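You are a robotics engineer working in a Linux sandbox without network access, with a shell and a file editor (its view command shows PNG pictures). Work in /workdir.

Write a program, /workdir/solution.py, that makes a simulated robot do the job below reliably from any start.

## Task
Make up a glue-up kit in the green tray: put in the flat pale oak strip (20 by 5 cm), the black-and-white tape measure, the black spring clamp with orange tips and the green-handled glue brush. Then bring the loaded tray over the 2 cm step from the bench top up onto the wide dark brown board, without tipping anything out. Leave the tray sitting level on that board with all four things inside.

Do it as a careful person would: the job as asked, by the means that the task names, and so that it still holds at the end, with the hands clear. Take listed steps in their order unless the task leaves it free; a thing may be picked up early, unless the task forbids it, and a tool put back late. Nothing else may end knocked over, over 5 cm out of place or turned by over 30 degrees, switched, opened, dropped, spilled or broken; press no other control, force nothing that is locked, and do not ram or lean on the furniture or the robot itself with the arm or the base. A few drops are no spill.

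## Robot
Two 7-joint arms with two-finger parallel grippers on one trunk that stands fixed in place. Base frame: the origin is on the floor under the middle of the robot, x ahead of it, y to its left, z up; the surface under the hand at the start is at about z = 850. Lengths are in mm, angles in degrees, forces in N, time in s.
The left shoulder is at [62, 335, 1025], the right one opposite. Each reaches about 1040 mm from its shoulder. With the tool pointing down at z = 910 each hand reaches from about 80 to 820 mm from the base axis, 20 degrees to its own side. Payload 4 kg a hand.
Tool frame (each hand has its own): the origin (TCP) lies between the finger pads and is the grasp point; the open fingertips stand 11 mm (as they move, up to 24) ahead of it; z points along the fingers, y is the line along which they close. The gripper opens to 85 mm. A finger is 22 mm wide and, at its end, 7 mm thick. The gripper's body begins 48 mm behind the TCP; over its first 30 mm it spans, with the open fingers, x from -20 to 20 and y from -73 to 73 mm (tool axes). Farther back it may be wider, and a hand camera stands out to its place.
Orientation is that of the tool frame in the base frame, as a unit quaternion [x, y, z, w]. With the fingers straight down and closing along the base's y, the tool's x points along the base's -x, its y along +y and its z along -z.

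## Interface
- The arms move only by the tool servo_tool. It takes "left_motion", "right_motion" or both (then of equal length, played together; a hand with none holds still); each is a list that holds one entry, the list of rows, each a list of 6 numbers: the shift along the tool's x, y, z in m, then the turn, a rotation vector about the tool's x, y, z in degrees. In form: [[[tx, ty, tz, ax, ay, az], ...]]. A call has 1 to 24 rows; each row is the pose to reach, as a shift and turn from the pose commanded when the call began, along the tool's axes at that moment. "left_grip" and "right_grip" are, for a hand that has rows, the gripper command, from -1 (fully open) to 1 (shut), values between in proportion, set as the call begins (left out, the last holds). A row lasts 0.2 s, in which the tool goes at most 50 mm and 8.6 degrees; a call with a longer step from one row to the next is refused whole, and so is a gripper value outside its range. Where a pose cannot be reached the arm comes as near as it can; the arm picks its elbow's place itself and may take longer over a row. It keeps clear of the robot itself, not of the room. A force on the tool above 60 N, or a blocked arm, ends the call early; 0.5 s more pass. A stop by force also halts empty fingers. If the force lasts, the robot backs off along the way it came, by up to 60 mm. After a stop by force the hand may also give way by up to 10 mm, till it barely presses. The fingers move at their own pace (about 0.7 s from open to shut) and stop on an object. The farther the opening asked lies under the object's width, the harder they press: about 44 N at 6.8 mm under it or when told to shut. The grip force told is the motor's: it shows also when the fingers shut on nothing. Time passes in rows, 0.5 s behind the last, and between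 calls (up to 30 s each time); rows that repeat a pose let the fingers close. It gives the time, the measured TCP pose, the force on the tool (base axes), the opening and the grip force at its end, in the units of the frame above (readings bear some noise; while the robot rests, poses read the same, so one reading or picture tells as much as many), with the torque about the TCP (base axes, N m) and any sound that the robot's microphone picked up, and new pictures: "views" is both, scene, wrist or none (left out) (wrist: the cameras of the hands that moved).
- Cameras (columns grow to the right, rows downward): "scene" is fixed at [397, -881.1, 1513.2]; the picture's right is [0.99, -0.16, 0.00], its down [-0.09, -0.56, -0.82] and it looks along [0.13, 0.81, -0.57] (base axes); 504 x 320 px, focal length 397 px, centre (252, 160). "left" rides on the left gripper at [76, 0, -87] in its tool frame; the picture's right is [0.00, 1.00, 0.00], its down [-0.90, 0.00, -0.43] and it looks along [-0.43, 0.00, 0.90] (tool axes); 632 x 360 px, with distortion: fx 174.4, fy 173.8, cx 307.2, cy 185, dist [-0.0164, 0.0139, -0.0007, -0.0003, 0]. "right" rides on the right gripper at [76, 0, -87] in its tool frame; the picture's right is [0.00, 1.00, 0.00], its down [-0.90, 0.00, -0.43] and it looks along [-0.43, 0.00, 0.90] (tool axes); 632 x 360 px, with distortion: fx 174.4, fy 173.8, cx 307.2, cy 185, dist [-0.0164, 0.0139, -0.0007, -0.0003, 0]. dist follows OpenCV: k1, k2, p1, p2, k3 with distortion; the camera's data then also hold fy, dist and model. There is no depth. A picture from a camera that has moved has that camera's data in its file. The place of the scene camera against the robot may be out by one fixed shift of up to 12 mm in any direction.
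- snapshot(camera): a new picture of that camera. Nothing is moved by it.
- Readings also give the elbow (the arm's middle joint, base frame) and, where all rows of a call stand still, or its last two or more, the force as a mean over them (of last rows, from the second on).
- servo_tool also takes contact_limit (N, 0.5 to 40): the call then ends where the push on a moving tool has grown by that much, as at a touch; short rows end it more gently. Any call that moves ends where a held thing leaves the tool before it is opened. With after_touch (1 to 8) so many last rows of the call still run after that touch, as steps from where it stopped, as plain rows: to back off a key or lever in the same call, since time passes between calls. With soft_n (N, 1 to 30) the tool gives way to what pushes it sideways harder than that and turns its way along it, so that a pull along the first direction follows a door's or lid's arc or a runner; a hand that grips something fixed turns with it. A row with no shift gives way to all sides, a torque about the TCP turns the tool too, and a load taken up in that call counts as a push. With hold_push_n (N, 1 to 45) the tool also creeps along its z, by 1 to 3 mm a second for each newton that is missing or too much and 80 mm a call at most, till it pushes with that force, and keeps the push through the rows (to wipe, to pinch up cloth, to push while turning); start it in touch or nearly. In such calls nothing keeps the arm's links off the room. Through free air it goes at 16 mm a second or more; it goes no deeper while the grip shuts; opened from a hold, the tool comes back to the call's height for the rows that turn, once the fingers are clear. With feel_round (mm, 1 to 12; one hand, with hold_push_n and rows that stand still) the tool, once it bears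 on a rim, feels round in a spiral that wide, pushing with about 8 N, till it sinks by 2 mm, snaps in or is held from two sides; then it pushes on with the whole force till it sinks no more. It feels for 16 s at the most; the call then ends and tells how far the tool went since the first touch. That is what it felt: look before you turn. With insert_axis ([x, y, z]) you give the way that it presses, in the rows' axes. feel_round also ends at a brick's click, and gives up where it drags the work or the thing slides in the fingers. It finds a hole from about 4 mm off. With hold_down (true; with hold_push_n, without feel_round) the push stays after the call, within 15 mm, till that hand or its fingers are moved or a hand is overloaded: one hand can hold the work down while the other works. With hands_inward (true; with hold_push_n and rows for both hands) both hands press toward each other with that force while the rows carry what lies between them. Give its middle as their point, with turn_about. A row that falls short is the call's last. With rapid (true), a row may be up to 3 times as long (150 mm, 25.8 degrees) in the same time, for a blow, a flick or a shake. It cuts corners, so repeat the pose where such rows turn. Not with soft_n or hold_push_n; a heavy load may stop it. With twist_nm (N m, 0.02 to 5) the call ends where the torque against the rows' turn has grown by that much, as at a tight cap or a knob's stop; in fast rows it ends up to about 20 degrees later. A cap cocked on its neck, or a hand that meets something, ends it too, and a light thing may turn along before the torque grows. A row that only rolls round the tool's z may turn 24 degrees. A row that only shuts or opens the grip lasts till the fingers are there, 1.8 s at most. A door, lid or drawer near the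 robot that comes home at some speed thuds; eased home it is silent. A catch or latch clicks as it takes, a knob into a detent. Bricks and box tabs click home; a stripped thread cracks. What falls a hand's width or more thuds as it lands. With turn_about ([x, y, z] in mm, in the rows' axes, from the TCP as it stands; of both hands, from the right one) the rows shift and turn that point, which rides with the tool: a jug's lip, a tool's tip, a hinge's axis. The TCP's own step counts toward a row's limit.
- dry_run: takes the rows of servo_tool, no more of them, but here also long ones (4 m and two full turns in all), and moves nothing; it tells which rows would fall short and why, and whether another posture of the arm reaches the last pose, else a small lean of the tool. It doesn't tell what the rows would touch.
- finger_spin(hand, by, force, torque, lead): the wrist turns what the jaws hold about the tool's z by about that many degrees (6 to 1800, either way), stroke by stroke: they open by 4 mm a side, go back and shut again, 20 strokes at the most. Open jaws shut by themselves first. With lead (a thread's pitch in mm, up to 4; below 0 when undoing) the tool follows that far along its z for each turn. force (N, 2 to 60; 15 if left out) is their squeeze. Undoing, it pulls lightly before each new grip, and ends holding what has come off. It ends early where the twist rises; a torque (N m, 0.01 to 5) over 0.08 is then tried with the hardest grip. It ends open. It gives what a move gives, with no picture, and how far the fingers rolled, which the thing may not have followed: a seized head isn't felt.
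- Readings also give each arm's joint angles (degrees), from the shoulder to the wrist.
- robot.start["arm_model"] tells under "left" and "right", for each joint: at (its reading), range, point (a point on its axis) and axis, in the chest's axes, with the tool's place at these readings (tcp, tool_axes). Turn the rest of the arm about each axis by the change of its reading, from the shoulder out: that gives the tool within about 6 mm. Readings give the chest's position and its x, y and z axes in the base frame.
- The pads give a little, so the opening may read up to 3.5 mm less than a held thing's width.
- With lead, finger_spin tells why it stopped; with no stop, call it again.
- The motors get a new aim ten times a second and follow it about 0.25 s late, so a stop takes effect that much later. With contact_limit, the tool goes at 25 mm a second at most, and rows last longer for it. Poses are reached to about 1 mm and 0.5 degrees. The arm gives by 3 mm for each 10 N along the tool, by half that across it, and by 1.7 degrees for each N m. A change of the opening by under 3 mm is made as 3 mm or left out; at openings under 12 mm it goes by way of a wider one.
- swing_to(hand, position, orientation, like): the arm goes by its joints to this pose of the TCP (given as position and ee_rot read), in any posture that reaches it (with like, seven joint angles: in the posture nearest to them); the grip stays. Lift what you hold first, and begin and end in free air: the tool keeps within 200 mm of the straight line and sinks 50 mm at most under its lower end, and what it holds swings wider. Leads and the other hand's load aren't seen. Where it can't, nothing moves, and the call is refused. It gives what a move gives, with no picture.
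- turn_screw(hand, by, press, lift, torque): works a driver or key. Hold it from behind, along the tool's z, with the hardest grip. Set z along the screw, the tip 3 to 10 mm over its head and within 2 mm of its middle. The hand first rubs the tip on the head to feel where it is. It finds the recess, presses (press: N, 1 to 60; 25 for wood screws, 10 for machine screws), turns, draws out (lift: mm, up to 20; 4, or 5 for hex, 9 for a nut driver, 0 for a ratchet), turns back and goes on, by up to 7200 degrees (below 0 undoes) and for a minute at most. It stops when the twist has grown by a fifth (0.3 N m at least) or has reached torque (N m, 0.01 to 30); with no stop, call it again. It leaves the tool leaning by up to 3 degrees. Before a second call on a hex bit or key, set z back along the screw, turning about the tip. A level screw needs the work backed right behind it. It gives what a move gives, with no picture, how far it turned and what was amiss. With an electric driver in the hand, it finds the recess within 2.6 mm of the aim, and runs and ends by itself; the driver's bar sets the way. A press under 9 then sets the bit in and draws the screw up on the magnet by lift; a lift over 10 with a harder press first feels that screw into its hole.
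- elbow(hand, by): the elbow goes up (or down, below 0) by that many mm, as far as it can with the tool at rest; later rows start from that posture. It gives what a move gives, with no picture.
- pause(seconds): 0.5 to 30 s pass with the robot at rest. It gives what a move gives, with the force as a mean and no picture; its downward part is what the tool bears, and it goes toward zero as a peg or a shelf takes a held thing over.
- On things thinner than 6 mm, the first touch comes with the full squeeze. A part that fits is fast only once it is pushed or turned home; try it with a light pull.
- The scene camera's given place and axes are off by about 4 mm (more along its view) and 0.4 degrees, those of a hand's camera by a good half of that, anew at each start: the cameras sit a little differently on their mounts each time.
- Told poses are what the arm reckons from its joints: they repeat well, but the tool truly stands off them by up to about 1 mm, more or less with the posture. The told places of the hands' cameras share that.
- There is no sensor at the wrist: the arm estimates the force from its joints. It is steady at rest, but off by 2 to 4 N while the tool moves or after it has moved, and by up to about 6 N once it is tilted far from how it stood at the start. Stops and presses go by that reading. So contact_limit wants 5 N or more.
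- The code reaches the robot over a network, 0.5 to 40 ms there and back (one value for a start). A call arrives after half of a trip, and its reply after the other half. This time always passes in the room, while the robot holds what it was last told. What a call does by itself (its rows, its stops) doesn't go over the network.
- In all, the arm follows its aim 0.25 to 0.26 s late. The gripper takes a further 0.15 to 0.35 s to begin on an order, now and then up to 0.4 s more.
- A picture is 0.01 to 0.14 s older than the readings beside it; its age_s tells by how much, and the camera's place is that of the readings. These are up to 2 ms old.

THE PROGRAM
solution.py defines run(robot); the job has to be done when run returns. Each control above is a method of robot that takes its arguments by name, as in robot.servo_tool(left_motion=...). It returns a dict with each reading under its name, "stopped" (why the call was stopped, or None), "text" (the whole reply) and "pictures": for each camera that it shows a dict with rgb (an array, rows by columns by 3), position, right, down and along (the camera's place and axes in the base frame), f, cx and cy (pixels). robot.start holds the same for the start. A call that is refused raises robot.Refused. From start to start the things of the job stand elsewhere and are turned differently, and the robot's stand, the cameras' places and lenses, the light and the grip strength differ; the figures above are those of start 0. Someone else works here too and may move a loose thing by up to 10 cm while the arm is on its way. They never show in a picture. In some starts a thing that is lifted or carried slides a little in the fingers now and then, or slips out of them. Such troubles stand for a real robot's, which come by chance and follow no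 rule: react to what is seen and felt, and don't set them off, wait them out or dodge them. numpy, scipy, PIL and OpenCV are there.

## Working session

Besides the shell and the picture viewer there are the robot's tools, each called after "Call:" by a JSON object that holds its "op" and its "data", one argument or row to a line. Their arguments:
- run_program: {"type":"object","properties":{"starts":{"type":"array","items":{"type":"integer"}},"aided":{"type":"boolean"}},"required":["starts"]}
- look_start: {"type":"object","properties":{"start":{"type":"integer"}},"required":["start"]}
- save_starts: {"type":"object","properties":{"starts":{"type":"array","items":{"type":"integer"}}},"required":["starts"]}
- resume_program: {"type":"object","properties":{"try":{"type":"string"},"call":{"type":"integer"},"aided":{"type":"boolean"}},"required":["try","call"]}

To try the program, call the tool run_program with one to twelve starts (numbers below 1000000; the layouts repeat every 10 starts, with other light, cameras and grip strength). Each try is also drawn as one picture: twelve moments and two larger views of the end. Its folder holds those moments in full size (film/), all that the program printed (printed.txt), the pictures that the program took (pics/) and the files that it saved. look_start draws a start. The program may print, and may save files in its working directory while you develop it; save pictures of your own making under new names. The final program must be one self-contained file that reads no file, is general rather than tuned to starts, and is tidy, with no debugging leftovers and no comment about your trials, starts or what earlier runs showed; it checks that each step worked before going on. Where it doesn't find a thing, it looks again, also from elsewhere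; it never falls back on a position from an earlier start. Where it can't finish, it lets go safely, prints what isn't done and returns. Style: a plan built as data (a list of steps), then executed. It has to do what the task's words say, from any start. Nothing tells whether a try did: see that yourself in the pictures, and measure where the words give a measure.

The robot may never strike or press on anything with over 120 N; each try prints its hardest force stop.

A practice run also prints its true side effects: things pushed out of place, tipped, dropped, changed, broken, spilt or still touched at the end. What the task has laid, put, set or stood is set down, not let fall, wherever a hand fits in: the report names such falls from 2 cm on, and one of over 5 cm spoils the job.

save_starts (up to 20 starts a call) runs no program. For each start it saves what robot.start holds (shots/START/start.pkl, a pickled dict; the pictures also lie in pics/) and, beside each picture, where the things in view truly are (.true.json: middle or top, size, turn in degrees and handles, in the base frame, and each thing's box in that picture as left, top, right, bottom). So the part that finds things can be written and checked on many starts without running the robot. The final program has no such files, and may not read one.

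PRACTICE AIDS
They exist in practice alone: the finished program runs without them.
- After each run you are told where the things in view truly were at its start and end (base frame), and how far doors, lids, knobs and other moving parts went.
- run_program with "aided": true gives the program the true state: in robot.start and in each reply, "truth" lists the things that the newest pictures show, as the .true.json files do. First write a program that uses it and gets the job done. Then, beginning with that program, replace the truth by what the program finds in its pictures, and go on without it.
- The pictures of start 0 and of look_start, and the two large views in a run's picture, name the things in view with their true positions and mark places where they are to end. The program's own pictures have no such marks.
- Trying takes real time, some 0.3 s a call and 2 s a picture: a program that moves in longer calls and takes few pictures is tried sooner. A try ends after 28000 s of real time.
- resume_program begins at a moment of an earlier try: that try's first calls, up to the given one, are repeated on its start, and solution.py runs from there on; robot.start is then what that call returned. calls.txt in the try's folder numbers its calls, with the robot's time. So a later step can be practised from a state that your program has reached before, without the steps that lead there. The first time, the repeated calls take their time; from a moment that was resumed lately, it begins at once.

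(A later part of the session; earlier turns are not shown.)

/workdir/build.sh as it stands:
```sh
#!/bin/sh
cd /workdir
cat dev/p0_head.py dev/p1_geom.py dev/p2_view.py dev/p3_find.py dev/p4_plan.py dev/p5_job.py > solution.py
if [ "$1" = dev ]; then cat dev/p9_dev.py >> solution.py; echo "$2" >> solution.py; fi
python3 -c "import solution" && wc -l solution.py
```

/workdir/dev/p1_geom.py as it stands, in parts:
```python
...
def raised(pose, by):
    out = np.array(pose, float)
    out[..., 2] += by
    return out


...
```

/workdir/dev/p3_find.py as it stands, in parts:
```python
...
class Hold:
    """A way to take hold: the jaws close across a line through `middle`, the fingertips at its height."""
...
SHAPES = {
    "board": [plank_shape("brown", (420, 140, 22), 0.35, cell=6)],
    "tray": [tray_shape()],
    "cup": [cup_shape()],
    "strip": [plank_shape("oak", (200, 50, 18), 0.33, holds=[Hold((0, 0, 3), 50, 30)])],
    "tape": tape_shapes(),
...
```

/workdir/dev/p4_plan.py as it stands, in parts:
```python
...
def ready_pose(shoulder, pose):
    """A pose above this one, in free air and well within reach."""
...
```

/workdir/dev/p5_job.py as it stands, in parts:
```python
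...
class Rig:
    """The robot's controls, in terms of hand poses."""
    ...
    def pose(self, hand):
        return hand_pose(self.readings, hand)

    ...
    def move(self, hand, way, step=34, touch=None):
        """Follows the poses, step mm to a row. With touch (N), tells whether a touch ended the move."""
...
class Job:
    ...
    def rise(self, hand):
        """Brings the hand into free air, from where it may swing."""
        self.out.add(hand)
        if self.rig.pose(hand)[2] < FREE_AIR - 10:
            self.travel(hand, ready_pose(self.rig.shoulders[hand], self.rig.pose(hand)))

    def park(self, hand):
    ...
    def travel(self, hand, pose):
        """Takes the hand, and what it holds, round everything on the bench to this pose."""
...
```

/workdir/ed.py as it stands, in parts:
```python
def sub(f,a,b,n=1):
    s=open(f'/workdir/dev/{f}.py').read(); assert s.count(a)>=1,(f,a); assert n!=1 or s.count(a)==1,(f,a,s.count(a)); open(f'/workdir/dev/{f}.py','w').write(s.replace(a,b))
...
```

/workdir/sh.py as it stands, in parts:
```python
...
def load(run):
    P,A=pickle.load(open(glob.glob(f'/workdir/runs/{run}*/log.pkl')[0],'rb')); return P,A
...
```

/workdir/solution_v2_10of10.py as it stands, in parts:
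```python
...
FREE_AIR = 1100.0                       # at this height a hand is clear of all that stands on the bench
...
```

```bash
cd /workdir && sed -n 301,600p dev/p5_job.py; cat dev/p9_dev.py; cat lg.sh; cat ed.py
```

```text
    def level(self, name):
        """The height at which a thing's underside is carried."""
        if name == "tray":
            return BENCH + self.things["board"].shape.height + 30
        tops = [self.things[item].place[2] + self.things[item].shape.height for item in self.contents() if item != name]
        return max([self.things["tray"].place[2] + TRAY_RIM + 10, *tops]) + 31

    def arm(self, hand):
        return Arm(self.rig.shoulders[hand], self.misses[hand])

    def goals(self, name, obstacles):
        shape = self.things[name].shape
        if name == "tray":
            return goals_on_board(shape, self.things["board"], obstacles)
        return goals_in_tray(shape, self.things["tray"].place, obstacles, ASIDE.get(name, [None])[0])

    def pick_costs(self, name, hand, grips):
        return pick_costs(self.arm(hand), self.things[name].place, grips, self.level(name),
                          self.obstacles(), self.obstacles(name))

    def plan(self, name):
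        """The best move to where the thing is to end; failing that, to a place on the bench from which there is one."""
        thing, level = self.things[name], self.level(name)
        grips, obstacles = grips_of(thing.shape), self.obstacles(name)
        picks = {hand: self.pick_costs(name, hand, grips) for hand in HANDS}

        def cheapest(goals, final):
            move, bound = None, np.inf
            for hand in HANDS:
                best = best_pair(self.arm(hand), grips, picks[hand], *goals, level, obstacles, bound)
                if best:
                    bound, move = best[0], Move(name, hand, *best[1:], final)
            return move

        goals = self.goals(name, obstacles)
        move = cheapest(goals, True)
        if not move:
            places, costs = goals_on_bench(thing.shape, self.bench, obstacles)
            alone = Obstacles(np.full_like(self.clutter, BENCH), [self.things[part] for part in self.with_load(name)])
            regrips = grip_costs(thing.place, grips, alone)
            onward = [onward_costs(self.arm(hand), places, grips, regrips, *goals, level, obstacles) for hand in HANDS]
            move = cheapest((places, costs + DETOUR * apart(places, thing.place) + np.min(onward, 0)), False)
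        if not move:
            self.fallen.discard(name)
            raise Setback(f"neither hand can bring the {name} to its place")
        return move

    def aim(self, move, goals, obstacles):
        """Gives the move the best of these goals for the grip it has, the nearer the better."""
        places, costs = goals
        costs = costs + 0.03 * apart(places, move.goal)
        best = best_pair(self.arm(move.hand), np.array([move.grip]), np.zeros(1), places, costs,
                         self.level(move.name), obstacles)
        if best:
            move.goal = best[2]
        return bool(best)

    # ---- handling

    def approach(self, name):
        """Plans a move and brings the hand up to the thing, till that is seen where the plan has it."""
        for _ in range(4):
            move, planned = self.plan(name), self.things[name]
            before = planned.place.copy()
            self.trying = move.hand, compose(before, move.grip["pose"])
            self.reach(move.hand, backed(self.trying[1], LOOK_BACK), move.grip["opening"])
            self.look(move.hand, [name])
            thing = self.things[name]
            if (thing.shape is planned.shape and apart(thing.place, before) < 16
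                    and self.pick_costs(name, move.hand, np.array([move.grip]))[0] < np.inf):
                return move
        raise Setback(f"the {name} is not where it was seen")

    def grasp(self, move):
        hand, thing = move.hand, self.things[move.name]
        pose = compose(thing.place, move.grip["pose"])
        self.reviewed = False
        self.rig.move(hand, [backed(pose, 70)])
        self.rig.move(hand, [pose], 8, touch=10)
        if apart(self.rig.pose(hand), pose) > 6:
            raise Setback(f"a finger met something on the way to the {move.name}")
        self.look(hand, [], [move.name])
        if math.dist(self.things[move.name].place[:2], thing.place[:2]) > 15:
            raise Setback(f"the {move.name} is not between the fingers as planned")
        self.rig.grip(hand, 0)
        if not self.gripping(move):
            raise Setback(f"the fingers did not close on the {move.name} as they should")
        self.held, self.trying = move, None
        self.fallen.discard(move.name)
        self.rig.move(hand, [hover(thing.place, self.level(move.name), move.grip)], 12)
        if not self.gripping(move):
            raise Setback(f"the {move.name} does not sit well in the fingers")

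    def gripping(self, move):
        width = move.grip["width"]
        return abs(self.rig.gap(move.hand) - width) < (2 if width < 6 else 3 + 0.1 * width)

    def holding(self):
        return self.held is not None and self.rig.gap(self.held.hand) > 1.2

    def carry(self, move):
        """Brings the held thing over its goal, till that is seen to be still the right place."""
        for _ in range(4):
            self.travel(move.hand, hover(move.goal, self.level(move.name), move.grip))
            if not self.holding():
                raise Setback(f"the {move.name} has slipped")
            if not move.final:
                return
            self.look(move.hand, ["board" if move.name == "tray" else "tray"])
            before, obstacles = move.goal, self.obstacles(move.name)
            if not self.aim(move, self.goals(move.name, obstacles), obstacles):
                break
            if apart(move.goal, before) < 20:
                return
        raise Setback(f"there is no place for the {move.name} with this grip")

    def set_down(self, move):
        pose = compose(move.goal, move.grip["pose"])
        self.trying = move.hand, pose
        self.rig.move(move.hand, [hover(move.goal, self.level(move.name), move.grip)], 12)
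        heights = [math.inf]
        while len(heights) < 3 or heights[-1] < heights[-2] - 2:
            way = [raised(pose, min(heights[-1], 15)), raised(pose, -30)]
            self.rig.move(move.hand, way, 5, touch=12 if move.name == "tray" else 7)
            heights.append(self.rig.pose(move.hand)[2] - pose[2])
            if heights[-1] < 3:
                break
        if heights[-1] > 18 and move.name != "tray":
            raise Setback(f"the {move.name} met something above its place")
        self.let_go(move, move.goal)

    def let_go(self, move, place):
        """Opens the hand, draws it away and notes where the thing should lie now."""
        self.rig.grip(move.hand, max(self.rig.gap(move.hand), move.grip["width"]) + RELEASE)
        self.held = self.trying = None
        self.note(move.name, Sighting(self.things[move.name].shape, place.copy()))
        above = raised(self.rig.pose(move.hand), max(self.level(move.name) - place[2], 20))
        self.rig.move(move.hand, [above], 12)
        self.draw_back(move.hand)

    def draw_back(self, hand):
        """Draws the hand back along its fingers, leaning it no more than the arm needs for that."""
        leans = combinations([0], [0], [0], [0], range(-12, 13, 4), range(-12, 13, 4))
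        poses = backed(self.rig.pose(hand), 45) + leans
        ease = np.minimum(reach_margin(self.rig.shoulders[hand], poses), 2) - 0.05 * np.abs(leans).sum(1)
        self.rig.move(hand, [poses[ease.argmax()]])

    def look_again(self, hand, name):
        """Finds a thing that has been handled, and with it the tray and what is in it."""
        also = [other for other in self.contents() if other != name]
        if name == "tray":
            self.surveyed = self.look(hand, [name], ["board", *also])
        else:
            self.surveyed = self.look(hand, ["tray", name] if self.in_tray(name) else [name], also)

    def put_aside(self, move):
        """Sets the held thing down on the nearest free place on the bench."""
        obstacles, pose = self.obstacles(move.name), self.rig.pose(move.hand)
        move.goal, move.final = self.held_place(), False
        self.rig.move(move.hand, [raised(pose, max(self.level(move.name) - move.goal[2], 0))], 12)
        if self.aim(move, goals_on_bench(self.things[move.name].shape, self.bench, obstacles), obstacles):
            self.carry(move)
            self.set_down(move)

    def recover(self):
        """After a setback: puts down what is still held, frees the hand and has the bench looked over."""
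        self.surveyed = False
        if self.trying:
            self.misses[self.trying[0]].append(self.trying[1])
            self.trying = None
        if self.held:
            self.rig.grip(self.held.hand, 0)
        if self.holding():
            with contextlib.suppress(Setback):
                self.put_aside(self.held)
        if self.holding():
            with contextlib.suppress(Setback):
                self.rig.move(self.held.hand, [raised(self.rig.pose(self.held.hand), -220)], 9, touch=8)
        if self.held:
            x, y, _, heading = self.held_place()[:4]
            self.note(self.held.name, Sighting(self.things[self.held.name].shape, flat(x, y, BENCH, heading)))
            self.fallen.add(self.held.name)
            self.held = None
        for hand in self.out:
            pose = self.rig.pose(hand)
            if pose[2] < FREE_AIR - 10:
                with contextlib.suppress(Setback):
                    self.rig.grip(hand, self.rig.gap(hand) + 10)
                    self.rig.move(hand, [raised(pose, max(965 - pose[2], 15))], 12)

    # ---- the steps

    def bring(self, name):
        """One move of a thing toward where it is to end. One that fell in is set down anew, if a hand fits in."""
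        move = self.approach(name)
        self.grasp(move)
        self.carry(move)
        self.set_down(move)
        self.look_again(move.hand, name)

    def push_aside(self, name):
        """Pushes an item up to the tray's wall with shut fingers, to leave room for the next ones."""
        tray, thing, axis = self.things["tray"].place, self.things[name], ASIDE[name][0]
        local, near = relative(tray, thing.place), self.inner_side(name)
        squared = np.ptp((thing.shape.corners @ spin(2, -90 * round(local[3] / 90)))[:, axis])
        obstacles, options = self.obstacles(name), []
        for hand, heading, tilt in itertools.product(HANDS, range(0, 360, 90), TILTS):
            thicker = 0 if heading % 180 == 90 * (1 - axis) else 3 + 0.1 * abs(tilt)
            spots = np.tile(raised(local[:3], 6.5), (2, 1))
            spots[:, axis] = np.sign(local[axis]) * (np.array([near - 22, TRAY_INSIDE[axis] - squared - 8]) - thicker)
            way = np.array([compose(tray, grip_pose(spot, heading, tilt, 0)) for spot in spots])
            cost = (TILTS[tilt] + thicker + cramped(hand_room(obstacles, way, np.zeros(2)), 8, 0).max()
                    + self.arm(hand).cost(way, raised(way, 90)).max() + 5 * (hand not in self.out))
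            options.append((cost, hand, way))
        cost, hand, (first, last) = min(options, key=lambda option: option[0])
        if cost < np.inf:
            self.reach(hand, raised(first, 90), 0)
            if not self.rig.move(hand, [first], 8, touch=8):
                self.rig.move(hand, [last], 5, touch=10)
            self.rig.move(hand, [first, raised(first, 90)], 12)
            self.draw_back(hand)
            self.rig.grip(hand, 60)
            self.look_again(hand, name)

    def review(self):
        """Takes both hands clear and sees that the tray stands where it was put; in doubt, asks for a survey."""
        self.park_all()
        before = self.things["tray"]
        found = self.locate("tray", [self.view("scene")], nearby=True)
        self.surveyed = found and apart(self.things["tray"].place, before.place) < 40
        self.note("tray", before)
        self.reviewed = True


@dataclasses.dataclass(eq=False)
class Step:
    text: str
    act: object
    done: object
    tries: int = 10
    needed: bool = True


def packing(name, text):
    return Step(f"put the {text} in the tray", lambda job: job.bring(name), lambda job: job.packed(name))


def making_room(name, text):
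    return Step(f"push the {text} to the tray's side", lambda job: job.push_aside(name),
                lambda job: job.out_of_the_way(name), tries=2, needed=False)


PLAN = [
    Step("find the things on the bench", Job.survey, lambda job: job.surveyed, tries=30),
    packing("strip", "oak strip"),
    making_room("strip", "oak strip"),
    packing("tape", "tape measure"),
    making_room("tape", "tape measure"),
    packing("clamp", "spring clamp"),
    packing("brush", "glue brush"),
    Step("bring the tray up onto the board", lambda job: job.bring("tray"), Job.on_board),
    Step("take the hands clear and look at the result", Job.review, lambda job: job.reviewed),
]
MOST_SETBACKS_IN_A_ROW = 7


def run(robot):
    """Works at the first step that isn't done, till all are or one has used up its tries."""
    job, tried, failed = Job(robot), collections.Counter(), collections.Counter()
    while True:
        step = next((step for step in PLAN if not step.done(job) and (step.needed or tried[step] < step.tries)), None)
        if step is None:
            print("Done: the tray stands on the board with all four things in it.")
            return
        if tried[step] == step.tries or failed[step] == MOST_SETBACKS_IN_A_ROW:
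            break
        tried[step] += 1
        try:
            step.act(job)
            failed[step] = 0
        except Setback as setback:
            print(f"Setback while trying to {step.text}: {setback}")
            failed[step] += 1
            job.recover()
    with contextlib.suppress(Setback):
        job.park_all()
    for step in PLAN:
        if step.needed and not step.done(job):
            print("Not done:", step.text)

# ---- development logging
import pickle, time
_LOG, _PICS, _T = [], [], {}
_NAMES={'tray':'green order tray','board':'short walnut board','cup':'pencil cup','strip':'oak offcut','tape':'tape measure','clamp':'spring clamp','brush':'glue brush'}
def _f(x): return ','.join(f'{v:.0f}' if abs(v)>=10 else f'{v:.1f}' for v in x)
def _say(*a):
    _LOG.append(' '.join(map(str,a)))
def _truth(n):
    t=_T.get(_NAMES[n])
    if not t: return None
    p=flat(*t['centre'][:2],t['foot_top_z'][0],t['yaw'])
    if n=='clamp': p=compose(p,flat(0,-21.5,0))
    return p
_call=Rig.call
def _call2(self,control,**k):
    self.n=getattr(self,'n',0)+1
    r=_call(self,control,**k)
    if r.get('truth'):
        _T.clear(); _T.update({x['name']:x for x in r['truth']})
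    if control=='snapshot':
        j=_JOB[0]
        _PICS.append((self.n,k['camera'],r['pictures'][k['camera']],{a:b for a,b in self.readings.items() if a not in('pictures','text','truth')},dict(_T),
            {n:(SHAPES[n].index(s.shape),s.place.copy()) for n,s in j.things.items()},(j.held.name,j.held_place()) if j.held else None,dict(self.offsets)))
        _say(f"  #{self.n} snap {k['camera']} pic{len(_PICS)-1}")
    else:
        h=k.get('hand') or ('left' if 'left_motion' in k else 'right')
        held=getattr(_JOB[0],'held',None); extra=''
        if held and _truth(held.name) is not None:
            d=relative(_JOB[0].held_place(),_truth(held.name))[:4]; d[3]=wrap(d[3],180)
            extra=f"inhand {_f(d)} tilt {_T[_NAMES[held.name]]['tilt']}"
        _say(f"  #{self.n} t{r['t']} {control[:5]} {h[0]} {_f(self.pose(h))} m{reach_margin(self.shoulders[h],self.pose(h)):.0f} gap {self.gap(h)} F {_f(r[h+'_contact_force'])} J {_f(np.array(r[h+'_joint angles'])[[0,2,4,5,6]])}",
             'limit' if 'contact_limit' in k else '', 'STOP '+r['stopped'].split('):')[-1][:28 if 'contact_limit' in k else 150] if r['stopped'] else '', 'FAR' if 'far as the arm can' in r['text'] else '', extra, ('SOUND '+str(r.get('sound'))) if r.get('sound') else '')
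    return r
Rig.call=_call2
_locate=Job.locate
def _locate2(self,name,views,**k):
    old=self.things[name].place.copy() if name in self.things else None
    ok=_locate(self,name,views,**k); t=_truth(name); s=self.things.get(name)
    msg=f"    locate {name} {'ok' if ok else 'MISSED'}"
    if s is not None:
        msg+=f" {SHAPES[name].index(s.shape)} at {_f(s.place if s.place[4:].any() else s.place[:4])} q{s.quality:.2f} s{s.seen:.1f}"
        if old is not None: msg+=f" moved {np.hypot(*(old-s.place)[:2]):.0f}"
        if t is not None:
            d=relative(t,s.place)[:4]; d[3]=wrap(d[3],s.shape.period); msg+=f" err {_f(d)}"+(f" TILT{_T[_NAMES[name]]['tilt']}" if _T[_NAMES[name]]['tilt']>3 else '')+(' BAD' if ok and np.hypot(*d[:2])>7 or ok and (abs(d[3])>7 and name!='cup') else '')
    _say(msg); return ok
Job.locate=_locate2
def _wrap(name):
    f=getattr(Job,name)
    def g(self,*a):
        _say(name.upper(), *[(f"{x.name} {x.hand} grip {_f(x.grip['pose'][:5])} open {x.grip['opening']:.0f} goal {_f(x.goal[:4])} {'' if x.final else 'RELAY'}" if isinstance(x,Move) else x) for x in a])
        try: return f(self,*a)
        except Setback as e:
            _say('SETBACK in',name,e); raise
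    setattr(Job,name,g)
for _n in ('approach','grasp','carry','set_down','recover','look_again'): _wrap(_n)
_JOB=[None]
_init=Job.__init__
def _init2(self,robot):
    _JOB[0]=self; _init(self,robot)
Job.__init__=_init2
_run=run
def run(robot):
    t0=time.time()
    try: _run(robot)
    finally:
        _say('real',round(time.time()-t0),'cpu',round(time.process_time()),'MB',__import__('resource').getrusage(0).ru_maxrss//1024)
        j=_JOB[0]
        open('dev.txt','w').write('\n'.join(_LOG)+'\n'); np.save('clutter.npy',(j.clutter-850).clip(0,255).astype(np.uint8)) if j.clutter is not None else 0; pickle.dump((_PICS,j.bench),open('log.pkl','wb'))

# ---- test only: let go of things on the way
INJECT={}
_move=Rig.move
_RNG=[None]
def _move2(self,hand,way,step=34,touch=None):
    j=_JOB[0]
    if _RNG[0] is None: _RNG[0]=np.random.default_rng(int(abs(self.robot.start['pictures']['scene']['rgb'].astype(int).sum())))
    if j.held and step in(16,30) and INJECT.get(j.held.name) and apart(self.pose(hand),way[-1])>60:
        p,lo,hi=INJECT.pop(j.held.name)
        if _RNG[0].random()<p:
            w=np.array([self.pose(hand),*way],float); w[:,3]=np.unwrap(w[:,3],period=360); P=subdivide(w,20,6)
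            f=_RNG[0].uniform(lo,hi); _move(self,hand,P[:max(1,int(f*len(P)))],step)
            _say('INJECT',j.held.name,round(f,2),_f(j.held_place())); self.grip(hand,min(85,self.gap(hand)+25)); self.grip(hand,0)
            raise Setback('injected drop')
    return _move(self,hand,way,step,touch)
Rig.move=_move2
#!/bin/sh
# brief log: set-downs, setbacks, doubtful sightings
for d in "$@"; do for f in /workdir/runs/$d*/dev.txt; do echo "== $f"; grep -E "^GRASP|INJECT|SETBACK|BAD|MISSED|FAR|SOUND|^real|left the tool|RELAY" $f | cut -c1-135; done; done
def sub(f,a,b,n=1):
    s=open(f'/workdir/dev/{f}.py').read(); assert s.count(a)>=1,(f,a); assert n!=1 or s.count(a)==1,(f,a,s.count(a)); open(f'/workdir/dev/{f}.py','w').write(s.replace(a,b))
def between(f,a,b,new):
    """replaces from the start of a up to (not including) b"""
    s=open(f'/workdir/dev/{f}.py').read(); i=s.index(a); j=s.index(b,i+1) if b else len(s); open(f'/workdir/dev/{f}.py','w').write(s[:i]+new+s[j:])
```

```bash
cd /workdir && tail -12 solution.py | cut -c1-220; grep -n "for z, cost in" solution.py; sed -n 135,143p runs/026_start212/calls.txt | cut -c1-200
```

```text
            w=np.array([self.pose(hand),*way],float); w[:,3]=np.unwrap(w[:,3],period=360); P=subdivide(w,20,6)
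            f=_RNG[0].uniform(lo,hi); _move(self,hand,P[:max(1,int(f*len(P)))],step)
            _say('INJECT',j.held.name,round(f,2),_f(j.held_place())); self.grip(hand,min(85,self.gap(hand)+25)); self.grip(hand,0)
            raise Setback('injected drop')
    return _move(self,hand,way,step,touch)
Rig.move=_move2

SHAPES['tray'][0].holds=[Hold((0, side * 78.5, 25), 3, 42, roll=-4.5 * side) for side in (1,-1)]
_init3=Rig.__init__
def _i(self,robot):
    robot.start.setdefault('chest position',[0,0,1025]); robot.start['pictures'].setdefault('scene',{'rgb':np.zeros(3)}); _init3(self,robot)
Rig.__init__=_i
425:             for side in (1, -1) for z, cost in ((14, 0), (20, 12))]
135 267.3 s servo_tool
136 269.3 s servo_tool
137 270.2 s servo_tool
138 270.2 s snapshot
139 270.3 s snapshot
140 275.2 s servo_tool
141 279.0 s swing_to
142 280.3 s servo_tool
143 282.6 s servo_tool
```

Call:
{"op": "resume_program", "data": {
  "try": "runs/026_start212",
  "call": 139,
  "aided": true
}}

```text
start 212: the program crashed; ended at 279 s after 5 calls; force stops 0; side effects: none; picture: runs/030_start212/film.png
truly, at the start (base frame, mm): oak offcut middle [630.0, 96.0, 859.0], turned 5.0 degrees; green order tray middle [616.0, -343.0, 875.0], turned 149.0 degrees; glue brush middle [406.0, 217.0, 856.0], turned 132.0 degrees; spring clamp middle [360.0, -12.0, 862.0], turned -100.0 degrees; tape measure middle [682.0, -138.0, 883.0], turned -158.0 degrees; short walnut board middle [950.0, -155.0, 861.0], turned 89.0 degrees; pencil middle [460.0, -43.0, 928.0], turned 120.0 degrees; pencil middle [488.0, -43.0, 928.0], turned 60.0 degrees; pencil middle [446.0, -66.0, 928.0], turned 180.0 degrees; pencil middle [502.0, -66.0, 928.0], turned 0.0 degrees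; pencil middle [460.0, -89.0, 928.0], turned -120.0 degrees; pencil middle [488.0, -89.0, 928.0], turned -60.0 degrees; pencil cup middle [474.0, -66.0, 893.0], turned 0.0 degrees; g clamp middle [650.0, -5.0, 863.0], turned 25.0 degrees
truly, at the end (base frame, mm): oak offcut middle [593.0, -395.0, 863.0], turned -31.0 degrees; green order tray middle [614.0, -347.0, 875.0], turned 149.0 degrees; glue brush middle [596.0, -387.0, 878.0], turned 149.0 degrees; spring clamp middle [610.0, -291.0, 866.0], turned -29.0 degrees; tape measure middle [692.0, -370.0, 887.0], turned 59.0 degrees; short walnut board middle [950.0, -155.0, 861.0], turned 89.0 degrees; pencil middle [488.0, -89.0, 928.0], turned -60.0 degrees; pencil middle [460.0, -89.0, 928.0], turned -120.0 degrees; pencil middle [502.0, -66.0, 928.0], turned 0.0 degrees; pencil middle [446.0, -66.0, 928.0], turned 180.0 degrees; pencil cup middle [474.0, -66.0, 893.0], turned 0.0 degrees; pencil middle [488.0, -43.0, 928.0], turned 60.0 degrees; pencil middle [460.0, -43.0, 928.0], turned 120.0 degrees; g clamp middle [650.0, -5.0, 863.0], turned 25.0 degrees
Traceback (most recent call last):
  File "solution.py", line 1593, in run
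    try: _run(robot)
         ~~~~^^^^^^^
  File "solution.py", line 1518, in run
    step.act(job)
    ~~~~~~~~^^^^^
  File "solution.py", line 1169, in survey
    self.rise(hand)
    ~~~~~~~~~^^^^^^
  File "solution.py", line 1204, in rise
    self.travel(hand, ready_pose(self.rig.shoulders[hand], self.rig.pose(hand)))
    ~~~~~~~~~~~^^^^^^^^^^^^^^^^^^^^^^^^^^^^^^^^^^^^^^^^^^^^^^^^^^^^^^^^^^^^^^^^^
  File "solution.py", line 1222, in travel
    way = route(self.rig.shoulders[hand], self.rig.pose(hand), pose, bulk, self.obstacles(name), sag, self.bench)
                                                                           ~~~~~~~~~~~~~~^^^^^^
  File "solution.py", line 1087, in obstacles
    return Obstacles(self.clutter, [thing for name, thing in self.things.items() if name not in gone])
  File "solution.py", line 714, in __init__
    self.heights = clutter.copy()
                   ^^^^^^^^^^^^
AttributeError: 'NoneType' object has no attribute 'copy'
```

```bash
cd /workdir && python3 - <<'E'
import pickle,glob,numpy as np
z=[]
for f in glob.glob('shots/*/start.pkl'):
    s=pickle.load(open(f,'rb')); z.append([s['left_position'][2],s['right_position'][2],*s['chest position']])
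z=np.array(z); print(len(z), z.min(0), z.max(0))
E
python3 - <<'E'
import sys; sys.path.insert(0,'/workdir')
from ed import *
sub('p5_job',"""        if self.rig.pose(hand)[2] < FREE_AIR - 10:
            self.travel(hand, ready_pose(self.rig.shoulders[hand], self.rig.pose(hand)))
""","""        pose = self.rig.pose(hand)
        if pose[2] < FREE_AIR - 10 and self.clutter is None:
            self.rig.move(hand, [raised(pose, FREE_AIR - pose[2])])
        elif pose[2] < FREE_AIR - 10:
            self.travel(hand, ready_pose(self.rig.shoulders[hand], pose))
""")
E
cd /workdir; cat > /tmp/extra.py <<'E'
SHAPES['tray'][0].holds=[Hold((0, side * 78.5, 25), 3, 42, roll=-4.5 * side) for side in (1,-1)]
_init3=Rig.__init__
def _i(self,robot):
    robot.start.setdefault('chest position',[0,0,1025]); robot.start['pictures'].setdefault('scene',{'rgb':np.zeros(3)}); _init3(self,robot)
Rig.__init__=_i
E
./build.sh dev "$(cat /tmp/extra.py)"
```

```text
120 [ 1.0903e+03  1.0908e+03 -2.0000e-01 -3.0000e-01  1.0245e+03] [1.2137e+03 1.2168e+03 3.0000e-01 2.0000e-01 1.0250e+03]
1622 solution.py
```

Call:
{"op": "resume_program", "data": {
  "try": "runs/026_start212",
  "call": 141,
  "aided": true
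}}

```text
start 212: the program ran to its end; ended at 386 s after 48 calls; force stops 0; side effects: none; picture: runs/031_start212/film.png
truly, at the start (base frame, mm): oak offcut middle [630.0, 96.0, 859.0], turned 5.0 degrees; green order tray middle [616.0, -343.0, 875.0], turned 149.0 degrees; glue brush middle [406.0, 217.0, 856.0], turned 132.0 degrees; spring clamp middle [360.0, -12.0, 862.0], turned -100.0 degrees; tape measure middle [682.0, -138.0, 883.0], turned -158.0 degrees; short walnut board middle [950.0, -155.0, 861.0], turned 89.0 degrees; pencil middle [460.0, -43.0, 928.0], turned 120.0 degrees; pencil middle [488.0, -43.0, 928.0], turned 60.0 degrees; pencil middle [446.0, -66.0, 928.0], turned 180.0 degrees; pencil middle [502.0, -66.0, 928.0], turned 0.0 degrees; pencil middle [460.0, -89.0, 928.0], turned -120.0 degrees; pencil middle [488.0, -89.0, 928.0], turned -60.0 degrees; pencil cup middle [474.0, -66.0, 893.0], turned 0.0 degrees; g clamp middle [650.0, -5.0, 863.0], turned 25.0 degrees
truly, at the end (base frame, mm): oak offcut middle [986.0, -169.0, 885.0], turned 65.0 degrees; green order tray middle [937.0, -154.0, 897.0], turned -115.0 degrees; glue brush middle [979.0, -168.0, 900.0], turned -115.0 degrees; spring clamp middle [882.0, -165.0, 888.0], turned 67.0 degrees; tape measure middle [952.0, -74.0, 909.0], turned 155.0 degrees; short walnut board middle [950.0, -155.0, 861.0], turned 89.0 degrees
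Setback while trying to put the glue brush in the tray: neither hand can bring the brush to its place
Done: the tray stands on the board with all four things in it.
```

```bash
cd /workdir && grep -nE "^[A-Z]|inhand|locate" runs/031_start212/dev.txt | cut -c1-210 | tail -50
```

```text
12:    locate tray MISSED
13:    locate board ok 0 at 954,-155,850,88 q0.52 s2.6 err -0.2,-4.2,0.0,-0.7
14:    locate tray ok 0 at 618,-350,850,148 q0.40 s3.2 err -5.2,0.5,0.0,-1.1
15:    locate cup ok 0 at 476,-65,850,0.0 q0.36 s3.1
16:    locate strip ok 0 at 596,-397,854,149 q0.53 s1.9 err 3.7,0.4,-0.5,-0.2
17:    locate tape ok 0 at 696,-373,854,55 q0.38 s2.9 err -0.4,-5.2,-0.5,-3.8
18:    locate clamp ok 0 at 607,-312,854,330 q0.18 s3.1 err 7.6,1.1,0.5,-1.0 BAD
19:    locate brush ok 0 at 160,249,850,267 q0.33 s0.4 err 701,-321,-22,118 BAD
20:APPROACH brush
21:SETBACK in approach neither hand can bring the brush to its place
22:RECOVER
34:    locate tray ok 0 at 618,-350,850,148 q0.55 s2.1 moved 0 err -5.2,0.5,0.0,-0.9
35:    locate board ok 0 at 956,-157,850,89 q0.60 s2.5 moved 2 err -1.5,-5.5,0.0,-0.3
36:    locate tray ok 0 at 618,-350,850,148 q0.61 s3.1 moved 0 err -5.2,0.5,0.0,-0.9
37:    locate strip ok 0 at 597,-397,854,148 q0.60 s2.0 moved 0 err 4.2,-0.0,-0.5,-1.0
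38:    locate tape ok 0 at 696,-373,854,53 q0.50 s2.9 moved 0 err -0.5,-5.4,-0.5,-5.6
39:    locate clamp ok 0 at 604,-312,854,-29 q0.31 s2.9 moved 3 err 5.0,0.2,0.5,0.0
40:    locate brush ok 0 at 600,-391,872,148 q0.55 s2.4 moved 777 err -5.6,1.2,-0.5,-0.6
41:APPROACH tray
47:    locate tray ok 0 at 621,-349,850,149 q0.61 s1.7 moved 3 err -6.8,-2.0,0.0,-0.1 BAD
48:GRASP tray right grip 12,-78,50,0.0,-45 open 25 goal 946,-156,872,-115 
53:    locate tray ok 0 at 622,-351,850,149 q0.59 s1.4 moved 2 err -8.4,-0.8,0.0,0.3 BAD
55:  #33 t350.0 servo r 652,-273,952,153,-45,6.1 m30 gap 3.1 F 0.4,1.4,-7.4 J 27,4.2,63,40,-101    inhand 6.9,-2.3,-6.6,0.2 tilt 3 
56:CARRY tray right grip 12,-78,50,0.0,-45 open 25 goal 946,-156,872,-115 
57:  #34 t358.3 servo r 836,-135,953,-177,-44,6.6 m18 gap 3.1 F 0.1,1.0,-7.2 J 16,-11,53,34,-56    inhand 7.4,-4.2,-22,0.4 tilt 6 
58:  #35 t363.6 servo r 867,-132,952,-111,-45,7.0 m19 gap 3.1 F 0.6,0.2,-5.8 J -11,-77,40,64,56    inhand 6.8,-4.3,-23,0.5 tilt 6 
61:    locate board ok 0 at 950,-149,850,89 q0.54 s0.6 moved 9 err 6.0,-0.4,0.0,-0.1
62:SET_DOWN tray right grip 12,-78,50,0.0,-45 open 25 goal 941,-149,872,-115 
63:  #38 t365.6 servo r 864,-126,952,-110,-45,6.1 m17 gap 3.1 F 0.7,1.1,-6.0 J -9.7,-77,39,65,56    inhand 6.9,-3.7,-21,0.6 tilt 5 
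64:  #39 t369.3 servo r 865,-127,929,-114,-46,1.4 m14 gap 3.1 F -0.7,0.3,-1.0 J -9.6,-77,37,66,58 limit STOP  the force on the tool chang  inhand 7.2,-1.7,-8.0,0.3 tilt 0 
65:  #40 t371.5 servo r 865,-126,929,-114,-45,1.4 m13 gap 3.1 F 1.7,0.0,-0.3 J -8.6,-76,37,67,57 limit STOP  the force on the tool chang  inhand 5.9,-1.0,-8.4,0.4 tilt 0 
66:  #41 t374.3 servo r 864,-126,929,-114,-45,1.1 m12 gap 10.8 F 0.6,-0.3,-0.3 J -8.6,-76,37,67,57    inhand 5.7,-1.1,-8.3,0.2 tilt 0 
69:LOOK_AGAIN right tray
72:    locate tray ok 0 at 939,-148,872,-115 q0.45 s1.1 moved 2 err -5.9,-0.9,0.0,0.4
73:    locate board ok 0 at 954,-147,850,90 q0.58 s0.7 moved 4 err 7.9,-4.0,0.0,0.5 BAD
74:    locate strip ok 0 at 992,-167,876,-116 q0.59 s1.5 moved 5 err 3.9,-4.5,-0.5,-0.5
75:    locate tape ok 0 at 955,-69,876,154 q0.46 s1.0 moved 4 err -0.9,-5.8,-0.5,-1.4
76:    locate clamp ok 0 at 910,-169,876,68 q0.42 s0.7 moved 7 err 6.9,-5.6,0.5,0.9 BAD
77:    locate brush ok 0 at 987,-164,894,245 q0.66 s1.8 moved 6 err -6.6,5.6,-0.5,0.2 BAD
81:    locate tray ok 0 at 942,-152,872,-114 q0.66 s1.0 moved 5 err -4.1,3.9,0.0,1.2
```

```bash
cd /workdir && for r in 026_start212 026_start215 026_start210 026_start213; do echo == $r; awk '/^GRASP tray/{p=1} p' runs/$r/dev.txt | grep -E "^GRASP|inhand" | sed -E 's/ F .* inhand/ inhand/' | cut -c1-150; done; grep -n "tilt\|^GRASP tray" runs/029_start235/dev.txt | tail -5 | cut -c1-200; sed -n 112,119p runs/026_start215/calls.txt
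```

```text
== 026_start212
GRASP tray right grip 12,-78,39,0.0,-45 open 15 goal 942,-154,872,-115 
  #151 t290.5 servo r 649,-272,942,154,-45,6.4 m29 gap 3.1 inhand 1.7,-2.6,-6.6,-0.3 tilt 4 
  #152 t299.9 servo r 829,-146,940,-177,-44,6.2 m15 gap 3.1 inhand 1.2,-2.5,-7.7,-0.0 tilt 4 
  #153 t304.9 servo r 864,-131,942,-111,-44,6.4 m21 gap 3.1 inhand 1.4,-3.7,-9.7,0.3 tilt 4 
  #156 t306.9 servo r 864,-129,942,-110,-45,7.0 m25 gap 3.1 inhand 2.1,-3.3,-8.0,0.3 tilt 4 
  #157 t311.2 servo r 866,-131,912,-114,-45,0.7 m11 gap 3.1 inhand 1.8,-1.0,-1.9,-0.3 tilt 0 
  #158 t314.1 servo r 865,-130,911,-115,-45,-0.0 m10 gap 10.8 inhand 2.5,0.0,0.4,-0.3 tilt 0 
== 026_start215
GRASP tray right grip -15,78,40,180,-15 open 15 goal 844,-207,872,75 
  #128 t237.6 servo r 312,-230,942,-74,-15,4.1 m38 gap 3.3 inhand 1.4,1.8,-6.1,-0.2 tilt 3 
  #129 t241.5 servo r 536,-216,944,-89,-15,5.1 m42 gap 3.3 inhand 0.9,2.5,-7.4,0.2 tilt 4 
  #130 t246.0 servo r 763,-198,943,-104,-15,4.4 m32 gap 3.3 inhand 1.5,2.3,-6.3,-0.3 tilt 3 
  #131 t246.7 servo r 762,-200,941,-104,-15,4.7 m35 gap 3.3 inhand 0.9,2.6,-8.0,0.2 tilt 3 
  #134 t247.9 servo r 766,-204,943,-103,-15,4.7 m30 gap 3.3 inhand 1.4,2.7,-7.5,0.2 tilt 3 
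  #135 t251.3 servo r 768,-205,913,-104,-16,0.9 m21 gap 3.3 inhand 1.1,0.4,-2.1,-0.2 tilt 0 
  #136 t253.3 servo r 768,-205,911,-104,-15,0.0 m16 gap 10.7 inhand 1.8,-1.2,0.8,-0.1 tilt 0 
== 026_start210
GRASP tray right grip -15,78,40,0.0,15 open 15 goal 852,-277,872,27 
  #150 t296.8 servo r 401,-232,942,179,14,-4.2 m44 gap 3.2 inhand -0.6,2.0,-6.8,-0.1 tilt 3 
  #151 t305.5 servo r 642,-234,940,134,15,-4.3 m29 gap 3.2 inhand -0.9,1.8,-8.1,0.2 tilt 3 
  #152 t310.4 servo r 745,-205,942,79,15,-4.5 m39 gap 3.2 inhand -0.5,2.4,-6.7,0.2 tilt 3 
  #153 t314.5 servo r 801,-212,942,28,15,-4.8 m5 gap 3.2 inhand -0.3,2.9,-8.1,-0.1 tilt 4 
  #156 t315.6 servo r 805,-215,942,28,15,-4.7 m5 gap 3.2 inhand -1.1,2.1,-7.3,-0.2 tilt 4 
  #157 t318.9 servo r 806,-217,913,27,15,-0.7 m8 gap 3.2 inhand -0.6,0.7,-1.9,-0.2 tilt 0 
  #158 t321.2 servo r 807,-217,912,27,15,0.0 m8 gap 10.8 inhand -0.1,-2.0,0.1,-0.3 tilt 0 
== 026_start213
GRASP tray right grip 12,-78,39,0.0,-45 open 15 goal 914,-40,872,-109 
  #129 t253.4 servo r 600,-146,941,111,-45,6.1 m22 gap 3.6 inhand 3.5,-1.9,-6.1,-0.2 tilt 3 
  #130 t262.3 servo r 756,-92,940,165,-44,6.4 m36 gap 3.6 inhand 2.7,-2.4,-9.1,0.1 tilt 3 
  #131 t266.8 servo r 833,-43,943,-151,-45,6.9 m6 gap 3.6 inhand 4.3,-2.4,-6.4,0.2 tilt 3 
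  #132 t270.5 servo r 834,-24,941,-105,-45,6.5 m24 gap 3.6 inhand 3.5,-2.0,-8.2,0.1 tilt 3 
  #135 t271.9 servo r 833,-25,940,-104,-45,5.8 m20 gap 3.6 inhand 4.4,-1.9,-8.2,0.2 tilt 3 
  #136 t276.1 servo r 836,-27,911,-107,-46,1.4 m14 gap 3.2 inhand 4.2,-0.0,-1.7,0.4 tilt 0 
  #137 t278.4 servo r 837,-27,910,-108,-45,0.4 m10 gap 10.8 inhand 3.9,-1.1,0.3,0.4 tilt 0 
372:  #245 t524.5 servo r 550,-183,941,156,-15,4.8 m44 gap 3.2 F -1.3,-0.3,-6.5 J 20,-8.4,22,57,-63    inhand 1.4,-2.8,-7.2,0.1 tilt 4 
373:  #246 t529.0 servo r 660,-186,942,-153,-15,4.4 m38 gap 3.2 F -1.4,-0.4,-5.9 J -2.1,-29,25,53,-4.6    inhand 1.8,-2.2,-7.0,-0.0 tilt 3 
375:  #247 t530.7 servo r 660,-186,943,-152,-15,4.3 m39 gap 28.0 F 0.1,1.0,0.3 J -1.4,-27,24,53,-3.1    inhand 6.5,-9.9,-58,0.5 tilt 6 
376:  #248 t532.4 servo r 660,-186,943,-152,-15,4.3 m39 gap 0.0 F 0.1,1.0,0.3 J -1.4,-27,24,53,-3.1    inhand 6.5,-9.9,-58,0.5 tilt 6 
379:  #249 t533.5 servo r 660,-186,943,-152,-15,4.3 m39 gap 0.0 F 0.1,0.9,0.3 J -1.4,-27,24,53,-3.1    inhand 6.5,-9.9,-58,0.5 tilt 6 
112 211.3 s servo_tool
113 212.2 s servo_tool
114 212.2 s snapshot
115 212.2 s snapshot
116 216.4 s servo_tool
117 221.0 s swing_to
118 227.0 s swing_to
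119 228.6 s servo_tool
```

Call:
{"op": "resume_program", "data": {
  "try": "runs/026_start215",
  "call": 116,
  "aided": true
}}

```text
start 215: the program ran to its end; ended at 286 s after 36 calls; force stops 0; side effects: none; picture: runs/032_start215/film.png
truly, at the start (base frame, mm): oak offcut middle [575.0, 372.0, 859.0], turned 90.0 degrees; green order tray middle [381.0, -197.0, 875.0], turned 106.0 degrees; glue brush middle [374.0, 329.0, 856.0], turned -152.0 degrees; spring clamp middle [312.0, 153.0, 862.0], turned 55.0 degrees; tape measure middle [588.0, -70.0, 883.0], turned -127.0 degrees; short walnut board middle [843.0, -208.0, 861.0], turned -105.0 degrees; pencil middle [510.0, 113.0, 928.0], turned 120.0 degrees; pencil middle [496.0, 90.0, 928.0], turned 180.0 degrees; pencil middle [538.0, 113.0, 928.0], turned 60.0 degrees; pencil middle [510.0, 67.0, 928.0], turned -120.0 degrees; pencil middle [552.0, 90.0, 928.0], turned 0.0 degrees; pencil middle [538.0, 67.0, 928.0], turned -60.0 degrees; pencil cup middle [524.0, 90.0, 893.0], turned 0.0 degrees; g clamp middle [700.0, 150.0, 863.0], turned 25.0 degrees
truly, at the end (base frame, mm): oak offcut middle [900.0, -226.0, 885.0], turned 75.0 degrees; green order tray middle [851.0, -210.0, 897.0], turned 75.0 degrees; glue brush middle [893.0, -226.0, 900.0], turned 75.0 degrees; spring clamp middle [843.0, -234.0, 888.0], turned -105.0 degrees; tape measure middle [849.0, -130.0, 909.0], turned 165.0 degrees; short walnut board middle [843.0, -208.0, 861.0], turned -105.0 degrees
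Done: the tray stands on the board with all four things in it.
```

```bash
cd /workdir && for r in 032_start215; do echo == $r; awk '/^GRASP tray/{p=1} p' runs/$r/dev.txt | grep -E "^GRASP|inhand" | sed -E 's/ F .* inhand/ inhand/' | cut -c1-150; done; grep -i "slid\|slip" runs/031_start212/*.txt runs/032_start215/*.txt | head
```

```text
== 032_start215
GRASP tray right grip -4.2,78,51,180,-15 open 25 goal 846,-208,872,75 
  #22 t259.9 servo r 310,-222,953,-74,-15,3.8 m40 gap 4.1 inhand 1.0,2.7,-7.6,-0.2 tilt 1 
  #23 t263.8 servo r 538,-205,955,-89,-15,5.1 m44 gap 4.4 inhand 1.3,3.4,-7.3,0.0 tilt 0 
  #24 t267.5 servo r 766,-191,952,-104,-15,4.5 m26 gap 4.4 inhand 1.1,2.6,-8.1,0.2 tilt 0 
  #27 t269.4 servo r 772,-194,954,-103,-15,4.8 m21 gap 4.4 inhand 1.4,3.4,-8.8,0.7 tilt 1 
  #28 t272.7 servo r 773,-196,924,-104,-16,0.6 m11 gap 3.0 inhand 0.6,0.0,-1.6,0.5 tilt 0 
  #29 t275.2 servo r 772,-197,923,-105,-15,-0.2 m8 gap 10.7 inhand 2.6,-1.4,0.7,-0.4 tilt 0 
```

```bash
cd /workdir && ./lg.sh 029_start231 | head -50; cat t4.py | head -80
```

```text
== /workdir/runs/029_start231/dev.txt
GRASP strip left grip -3.4,0.0,26,180,-15 open 62 goal 566,-208,854,-85 
INJECT strip 0.67 639,-33,947,-35,0.0,0.2
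SETBACK in carry injected drop
GRASP strip left grip -5.5,0.0,27,180,-25 open 62 goal 554,-229,854,-84 
GRASP tape right grip -4.0,0.0,50,180,-15 open 54 goal 594,-302,854,6.4 
INJECT tape 0.75 632,-212,940,15,0.2,-0.1
SETBACK in carry injected drop
    locate tape ok 0 at 581,-235,864,5.7,12,0.0 q0.41 s3.3 moved 56 err -11,-1.3,18,4.7 TILT101 BAD
    locate tape ok 0 at 561,-238,854,-4.6 q0.35 s1.8 moved 3 err 8.7,0.6,7.5,-5.6 TILT101 BAD
GRASP tape right grip 0.0,0.0,47,180,0.0 open 54 goal 569,-153,854,5.2 
    locate tape MISSED 0 at 561,-238,854,-4.6 q0.35 s1.8 moved 0 err 8.7,0.6,7.5,-5.6 TILT101
GRASP clamp right grip 19,0.0,26,0.0,0.0 open 79 goal 571,-256,854,96 
INJECT clamp 0.91 532,-215,950,107,0.2,0.1
SETBACK in carry injected drop
    locate tape MISSED 0 at 571,-149,854,5.4 q0.37 s2.0 moved 0 err 1.7,-2.0,7.5,2.4 TILT101
    locate tape MISSED 0 at 571,-149,854,5.4 q0.37 s2.0 moved 0 err 1.7,-2.0,7.5,2.4 TILT101
GRASP clamp right grip 8.1,0.0,28,180,-25 open 69 goal 525,-249,872,95 
    locate clamp ok 0 at 530,-209,870,122,7.2,11 q0.34 s1.2 moved 2 err 6.9,4.2,10,0.4 TILT13 BAD
GRASP brush left grip -9.2,0.0,29,180,-15 open 38 goal 512,-232,872,-85 
    locate brush ok 0 at 424,384,850,298 q0.54 s1.3 moved 4 err -7.6,0.1,0.0,0.4 BAD
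SETBACK in set_down the brush met something above its place
CARRY brush left grip -9.2,0.0,29,180,-15 open 38 goal 372,-218,850,270 RELAY
SET_DOWN brush left grip -9.2,0.0,29,180,-15 open 38 goal 372,-218,850,270 RELAY
    locate tape MISSED 0 at 575,-150,854,4.3 q0.43 s2.0 moved 0 err -1.7,-1.0,7.5,1.3 TILT101
    locate clamp MISSED 0 at 537,-251,854,90 q0.37 s2.0 moved 0 err -4.0,-0.1,-7.5,1.9 TILT26
    locate tape ok 0 at 578,-155,888,-9.2,25,3.4 q0.40 s4.0 moved 6 err -4.9,4.2,42,-12 TILT101 BAD
SETBACK in approach neither hand can bring the brush to its place
    locate tape ok 0 at 579,-155,888,-9.2,25,3.4 q0.40 s4.0 moved 1 err -5.4,4.2,42,-12 TILT101 BAD
SETBACK in approach neither hand can bring the brush to its place
    locate tape ok 0 at 579,-154,888,-9.2,25,3.4 q0.40 s4.0 moved 0 err -5.5,3.7,42,-12 TILT101 BAD
SETBACK in approach neither hand can bring the brush to its place
    locate tape ok 0 at 579,-155,888,-9.2,25,3.4 q0.39 s4.0 moved 0 err -5.9,4.2,42,-12 TILT101 BAD
SETBACK in approach neither hand can bring the brush to its place
    locate tape ok 0 at 579,-155,888,-9.2,25,3.4 q0.39 s4.0 moved 0 err -5.4,4.2,42,-12 TILT101 BAD
SETBACK in approach neither hand can bring the brush to its place
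    locate tape ok 0 at 579,-155,888,-9.2,25,3.4 q0.39 s4.0 moved 0 err -5.4,4.2,42,-12 TILT101 BAD
SETBACK in approach neither hand can bring the brush to its place
    locate tape ok 0 at 579,-155,888,-9.2,25,3.4 q0.40 s4.0 moved 1 err -5.9,4.2,42,-12 TILT101 BAD
real 1119 cpu 161 MB 404
# offline planning with a stand-in robot that reaches every pose
from vdev import *
import sys, vdev
store=pickle.load(open('v/store.pkl','rb'))
class Fake:
    shoulders=SH
    def __init__(s): s.p={h:PARK[h].copy() for h in HANDS}; s.g={h:85 for h in HANDS}; s.width=None; s.notes=[]
    def pose(s,h): p=s.p[h].copy(); p[3]=wrap(p[3]); return p
    def gap(s,h): return s.g[h]
    def grip(s,h,o): s.g[h]=min(85,o) if o>0 or s.width is None else s.width
    def swing(s,h,p):
        m=reach_margin(SH[h],p)
        if m<0: s.notes.append(f'swing{m:.0f}')
        s.p[h]=np.array(p,float)
    def move(s,h,way,step=34,touch=None):
        way=np.array([s.p[h],*way],float); way[:,3]=np.unwrap(way[:,3],period=360)
        if touch and abs(way[-1][2]-s.goalz+30)<1e-6: way[-1][2]+=30
        m=reach_margin(SH[h],subdivide(way,20,5)).min()
        if m<-1: s.notes.append(f'move{m:.0f}{h[0]}{way[0].round()[:5]}{way[-1].round()[:5]}')
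        s.p[h]=way[-1]; return False
class Sim(Job):
    def __init__(s,i,jit=None):
        A,H,T=store[i]; s.rig=Fake(); s.rig.goalz=0; s.bench,s.clutter=A,H; s.things={n:Sighting(SHAPES[n][k],flat(*p)) for n,(k,p) in T.items()}
        s.surveyed=True; s.reviewed=False; s.out=set(); s.held=None; s.misses={h:[] for h in HANDS}; s.trying=None; s.fallen=set(); s.txt=[]
    def look(s,*a): return True
    def review(s): s.park_all(); s.reviewed=True
    def grasp(s,m):
        s.rig.width=m.grip['width']; th=s.things[m.name]; O=s.obstacles()
        p=compose(th.place,m.grip['pose']); s.room=hand_room(O,p[None],np.array([m.grip['opening']]))[0]; s.m0=reach_margin(SH[m.hand],p); super().grasp(m); s.rig.width=None
    def set_down(s,m):
        p=compose(m.goal,m.grip['pose']); s.rig.goalz=p[2]; g=m.grip['pose']; O=s.obstacles(m.name)
        ref=s.things['board' if m.name=='tray' else 'tray'].place
        I=lambda x:','.join(f'{v:.0f}' for v in x)
        s.txt.append(f"{m.name:5} {m.hand[0]} g({I(g[[0,1,3,4]])}) o{m.grip['opening']-m.grip['width']:.0f} r{s.room:.0f} m{s.m0:.0f}/{reach_margin(SH[m.hand],p):.0f} ->{'' if m.final else 'RELAY'}({I(relative(ref,m.goal) [:4] if m.final else m.goal[:4])}) r{hand_room(O,p[None],np.array([m.grip['width']+8]))[0]:.0f}/{O.clearance(from_thing(raised(m.goal,1),s.things[m.name].shape.sole)):.0f} {' '.join(s.rig.notes)}"); s.rig.notes=[]
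        super().set_down(m)
    def push_aside(s,n):
        super().push_aside(n); t=s.things['tray'].place; l=relative(t,s.things[n].place); a=ASIDE[n][0]; l[a]=np.sign(l[a])*(51 if a else 82); s.things[n].place=compose(t,l); s.rig.notes.append('pushed '+n)
ROUTES=[]
_route=vdev.route
def _r(sh,a,b,bulk,O,sag,bench):
    t0=time.time(); w=_route(sh,a,b,bulk,O,sag,bench)
    if w is not None and sag>12:
        P=subdivide(w,10,4); ROUTES.append((w,bulk,O)); JOB.rig.notes.append(f"[room{O.clearance(raised(from_tool(P,bulk),-sag)).min():.0f} up{w[:,2].max()-max(a[2],b[2]):.0f} turn{w[-1,3]-w[0,3]:.0f} {time.time()-t0:.1f}s]") if apart(a,b)>30 else 0
    return w
vdev.route=_r
def picture():
    im=None
    for w,bulk,O in ROUTES:
        if im is None: im=np.stack([np.clip((O.heights-850)*3,0,255)]*3,-1).astype(np.uint8); k=0
        if apart(w[0],w[-1])<30: continue
        c=[(0,255,255),(255,255,255),(0,128,255),(0,255,0),(255,128,0),(255,0,255)][k%6]; k+=1
        cv2.polylines(im,[((w[:,:2]-MAP_ORIGIN)/2).astype(np.int32)],False,c,2)
    ROUTES.clear(); return cv2.resize(im[::-1][70:-60],None,fx=.62,fy=.62,interpolation=cv2.INTER_AREA)
def go(job):
    global JOB; JOB=job
    tried=collections.Counter()
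    while (step:=next((st for st in PLAN if not st.done(job)),None)) and tried[step]<3:
        tried[step]+=1
        try: (job.review() if step.act is Job.review else step.act(job))
        except Setback as e: job.txt.append('SETBACK '+step.text+' '+str(e)); break
if __name__=='__main__':
  for i in map(int,sys.argv[1:]):
    t0=time.time(); job=Sim(i)
    if os.environ.get('LYING'): job.things['tape']=Sighting(SHAPES['tape'][1],job.things['tape'].place)
    pass; go(job); print(i,f'{time.time()-t0:.0f}s'); print('\n'.join('   '+t for t in job.txt),flush=True); cv2.imwrite(f'v/r{i}.png',picture())
```

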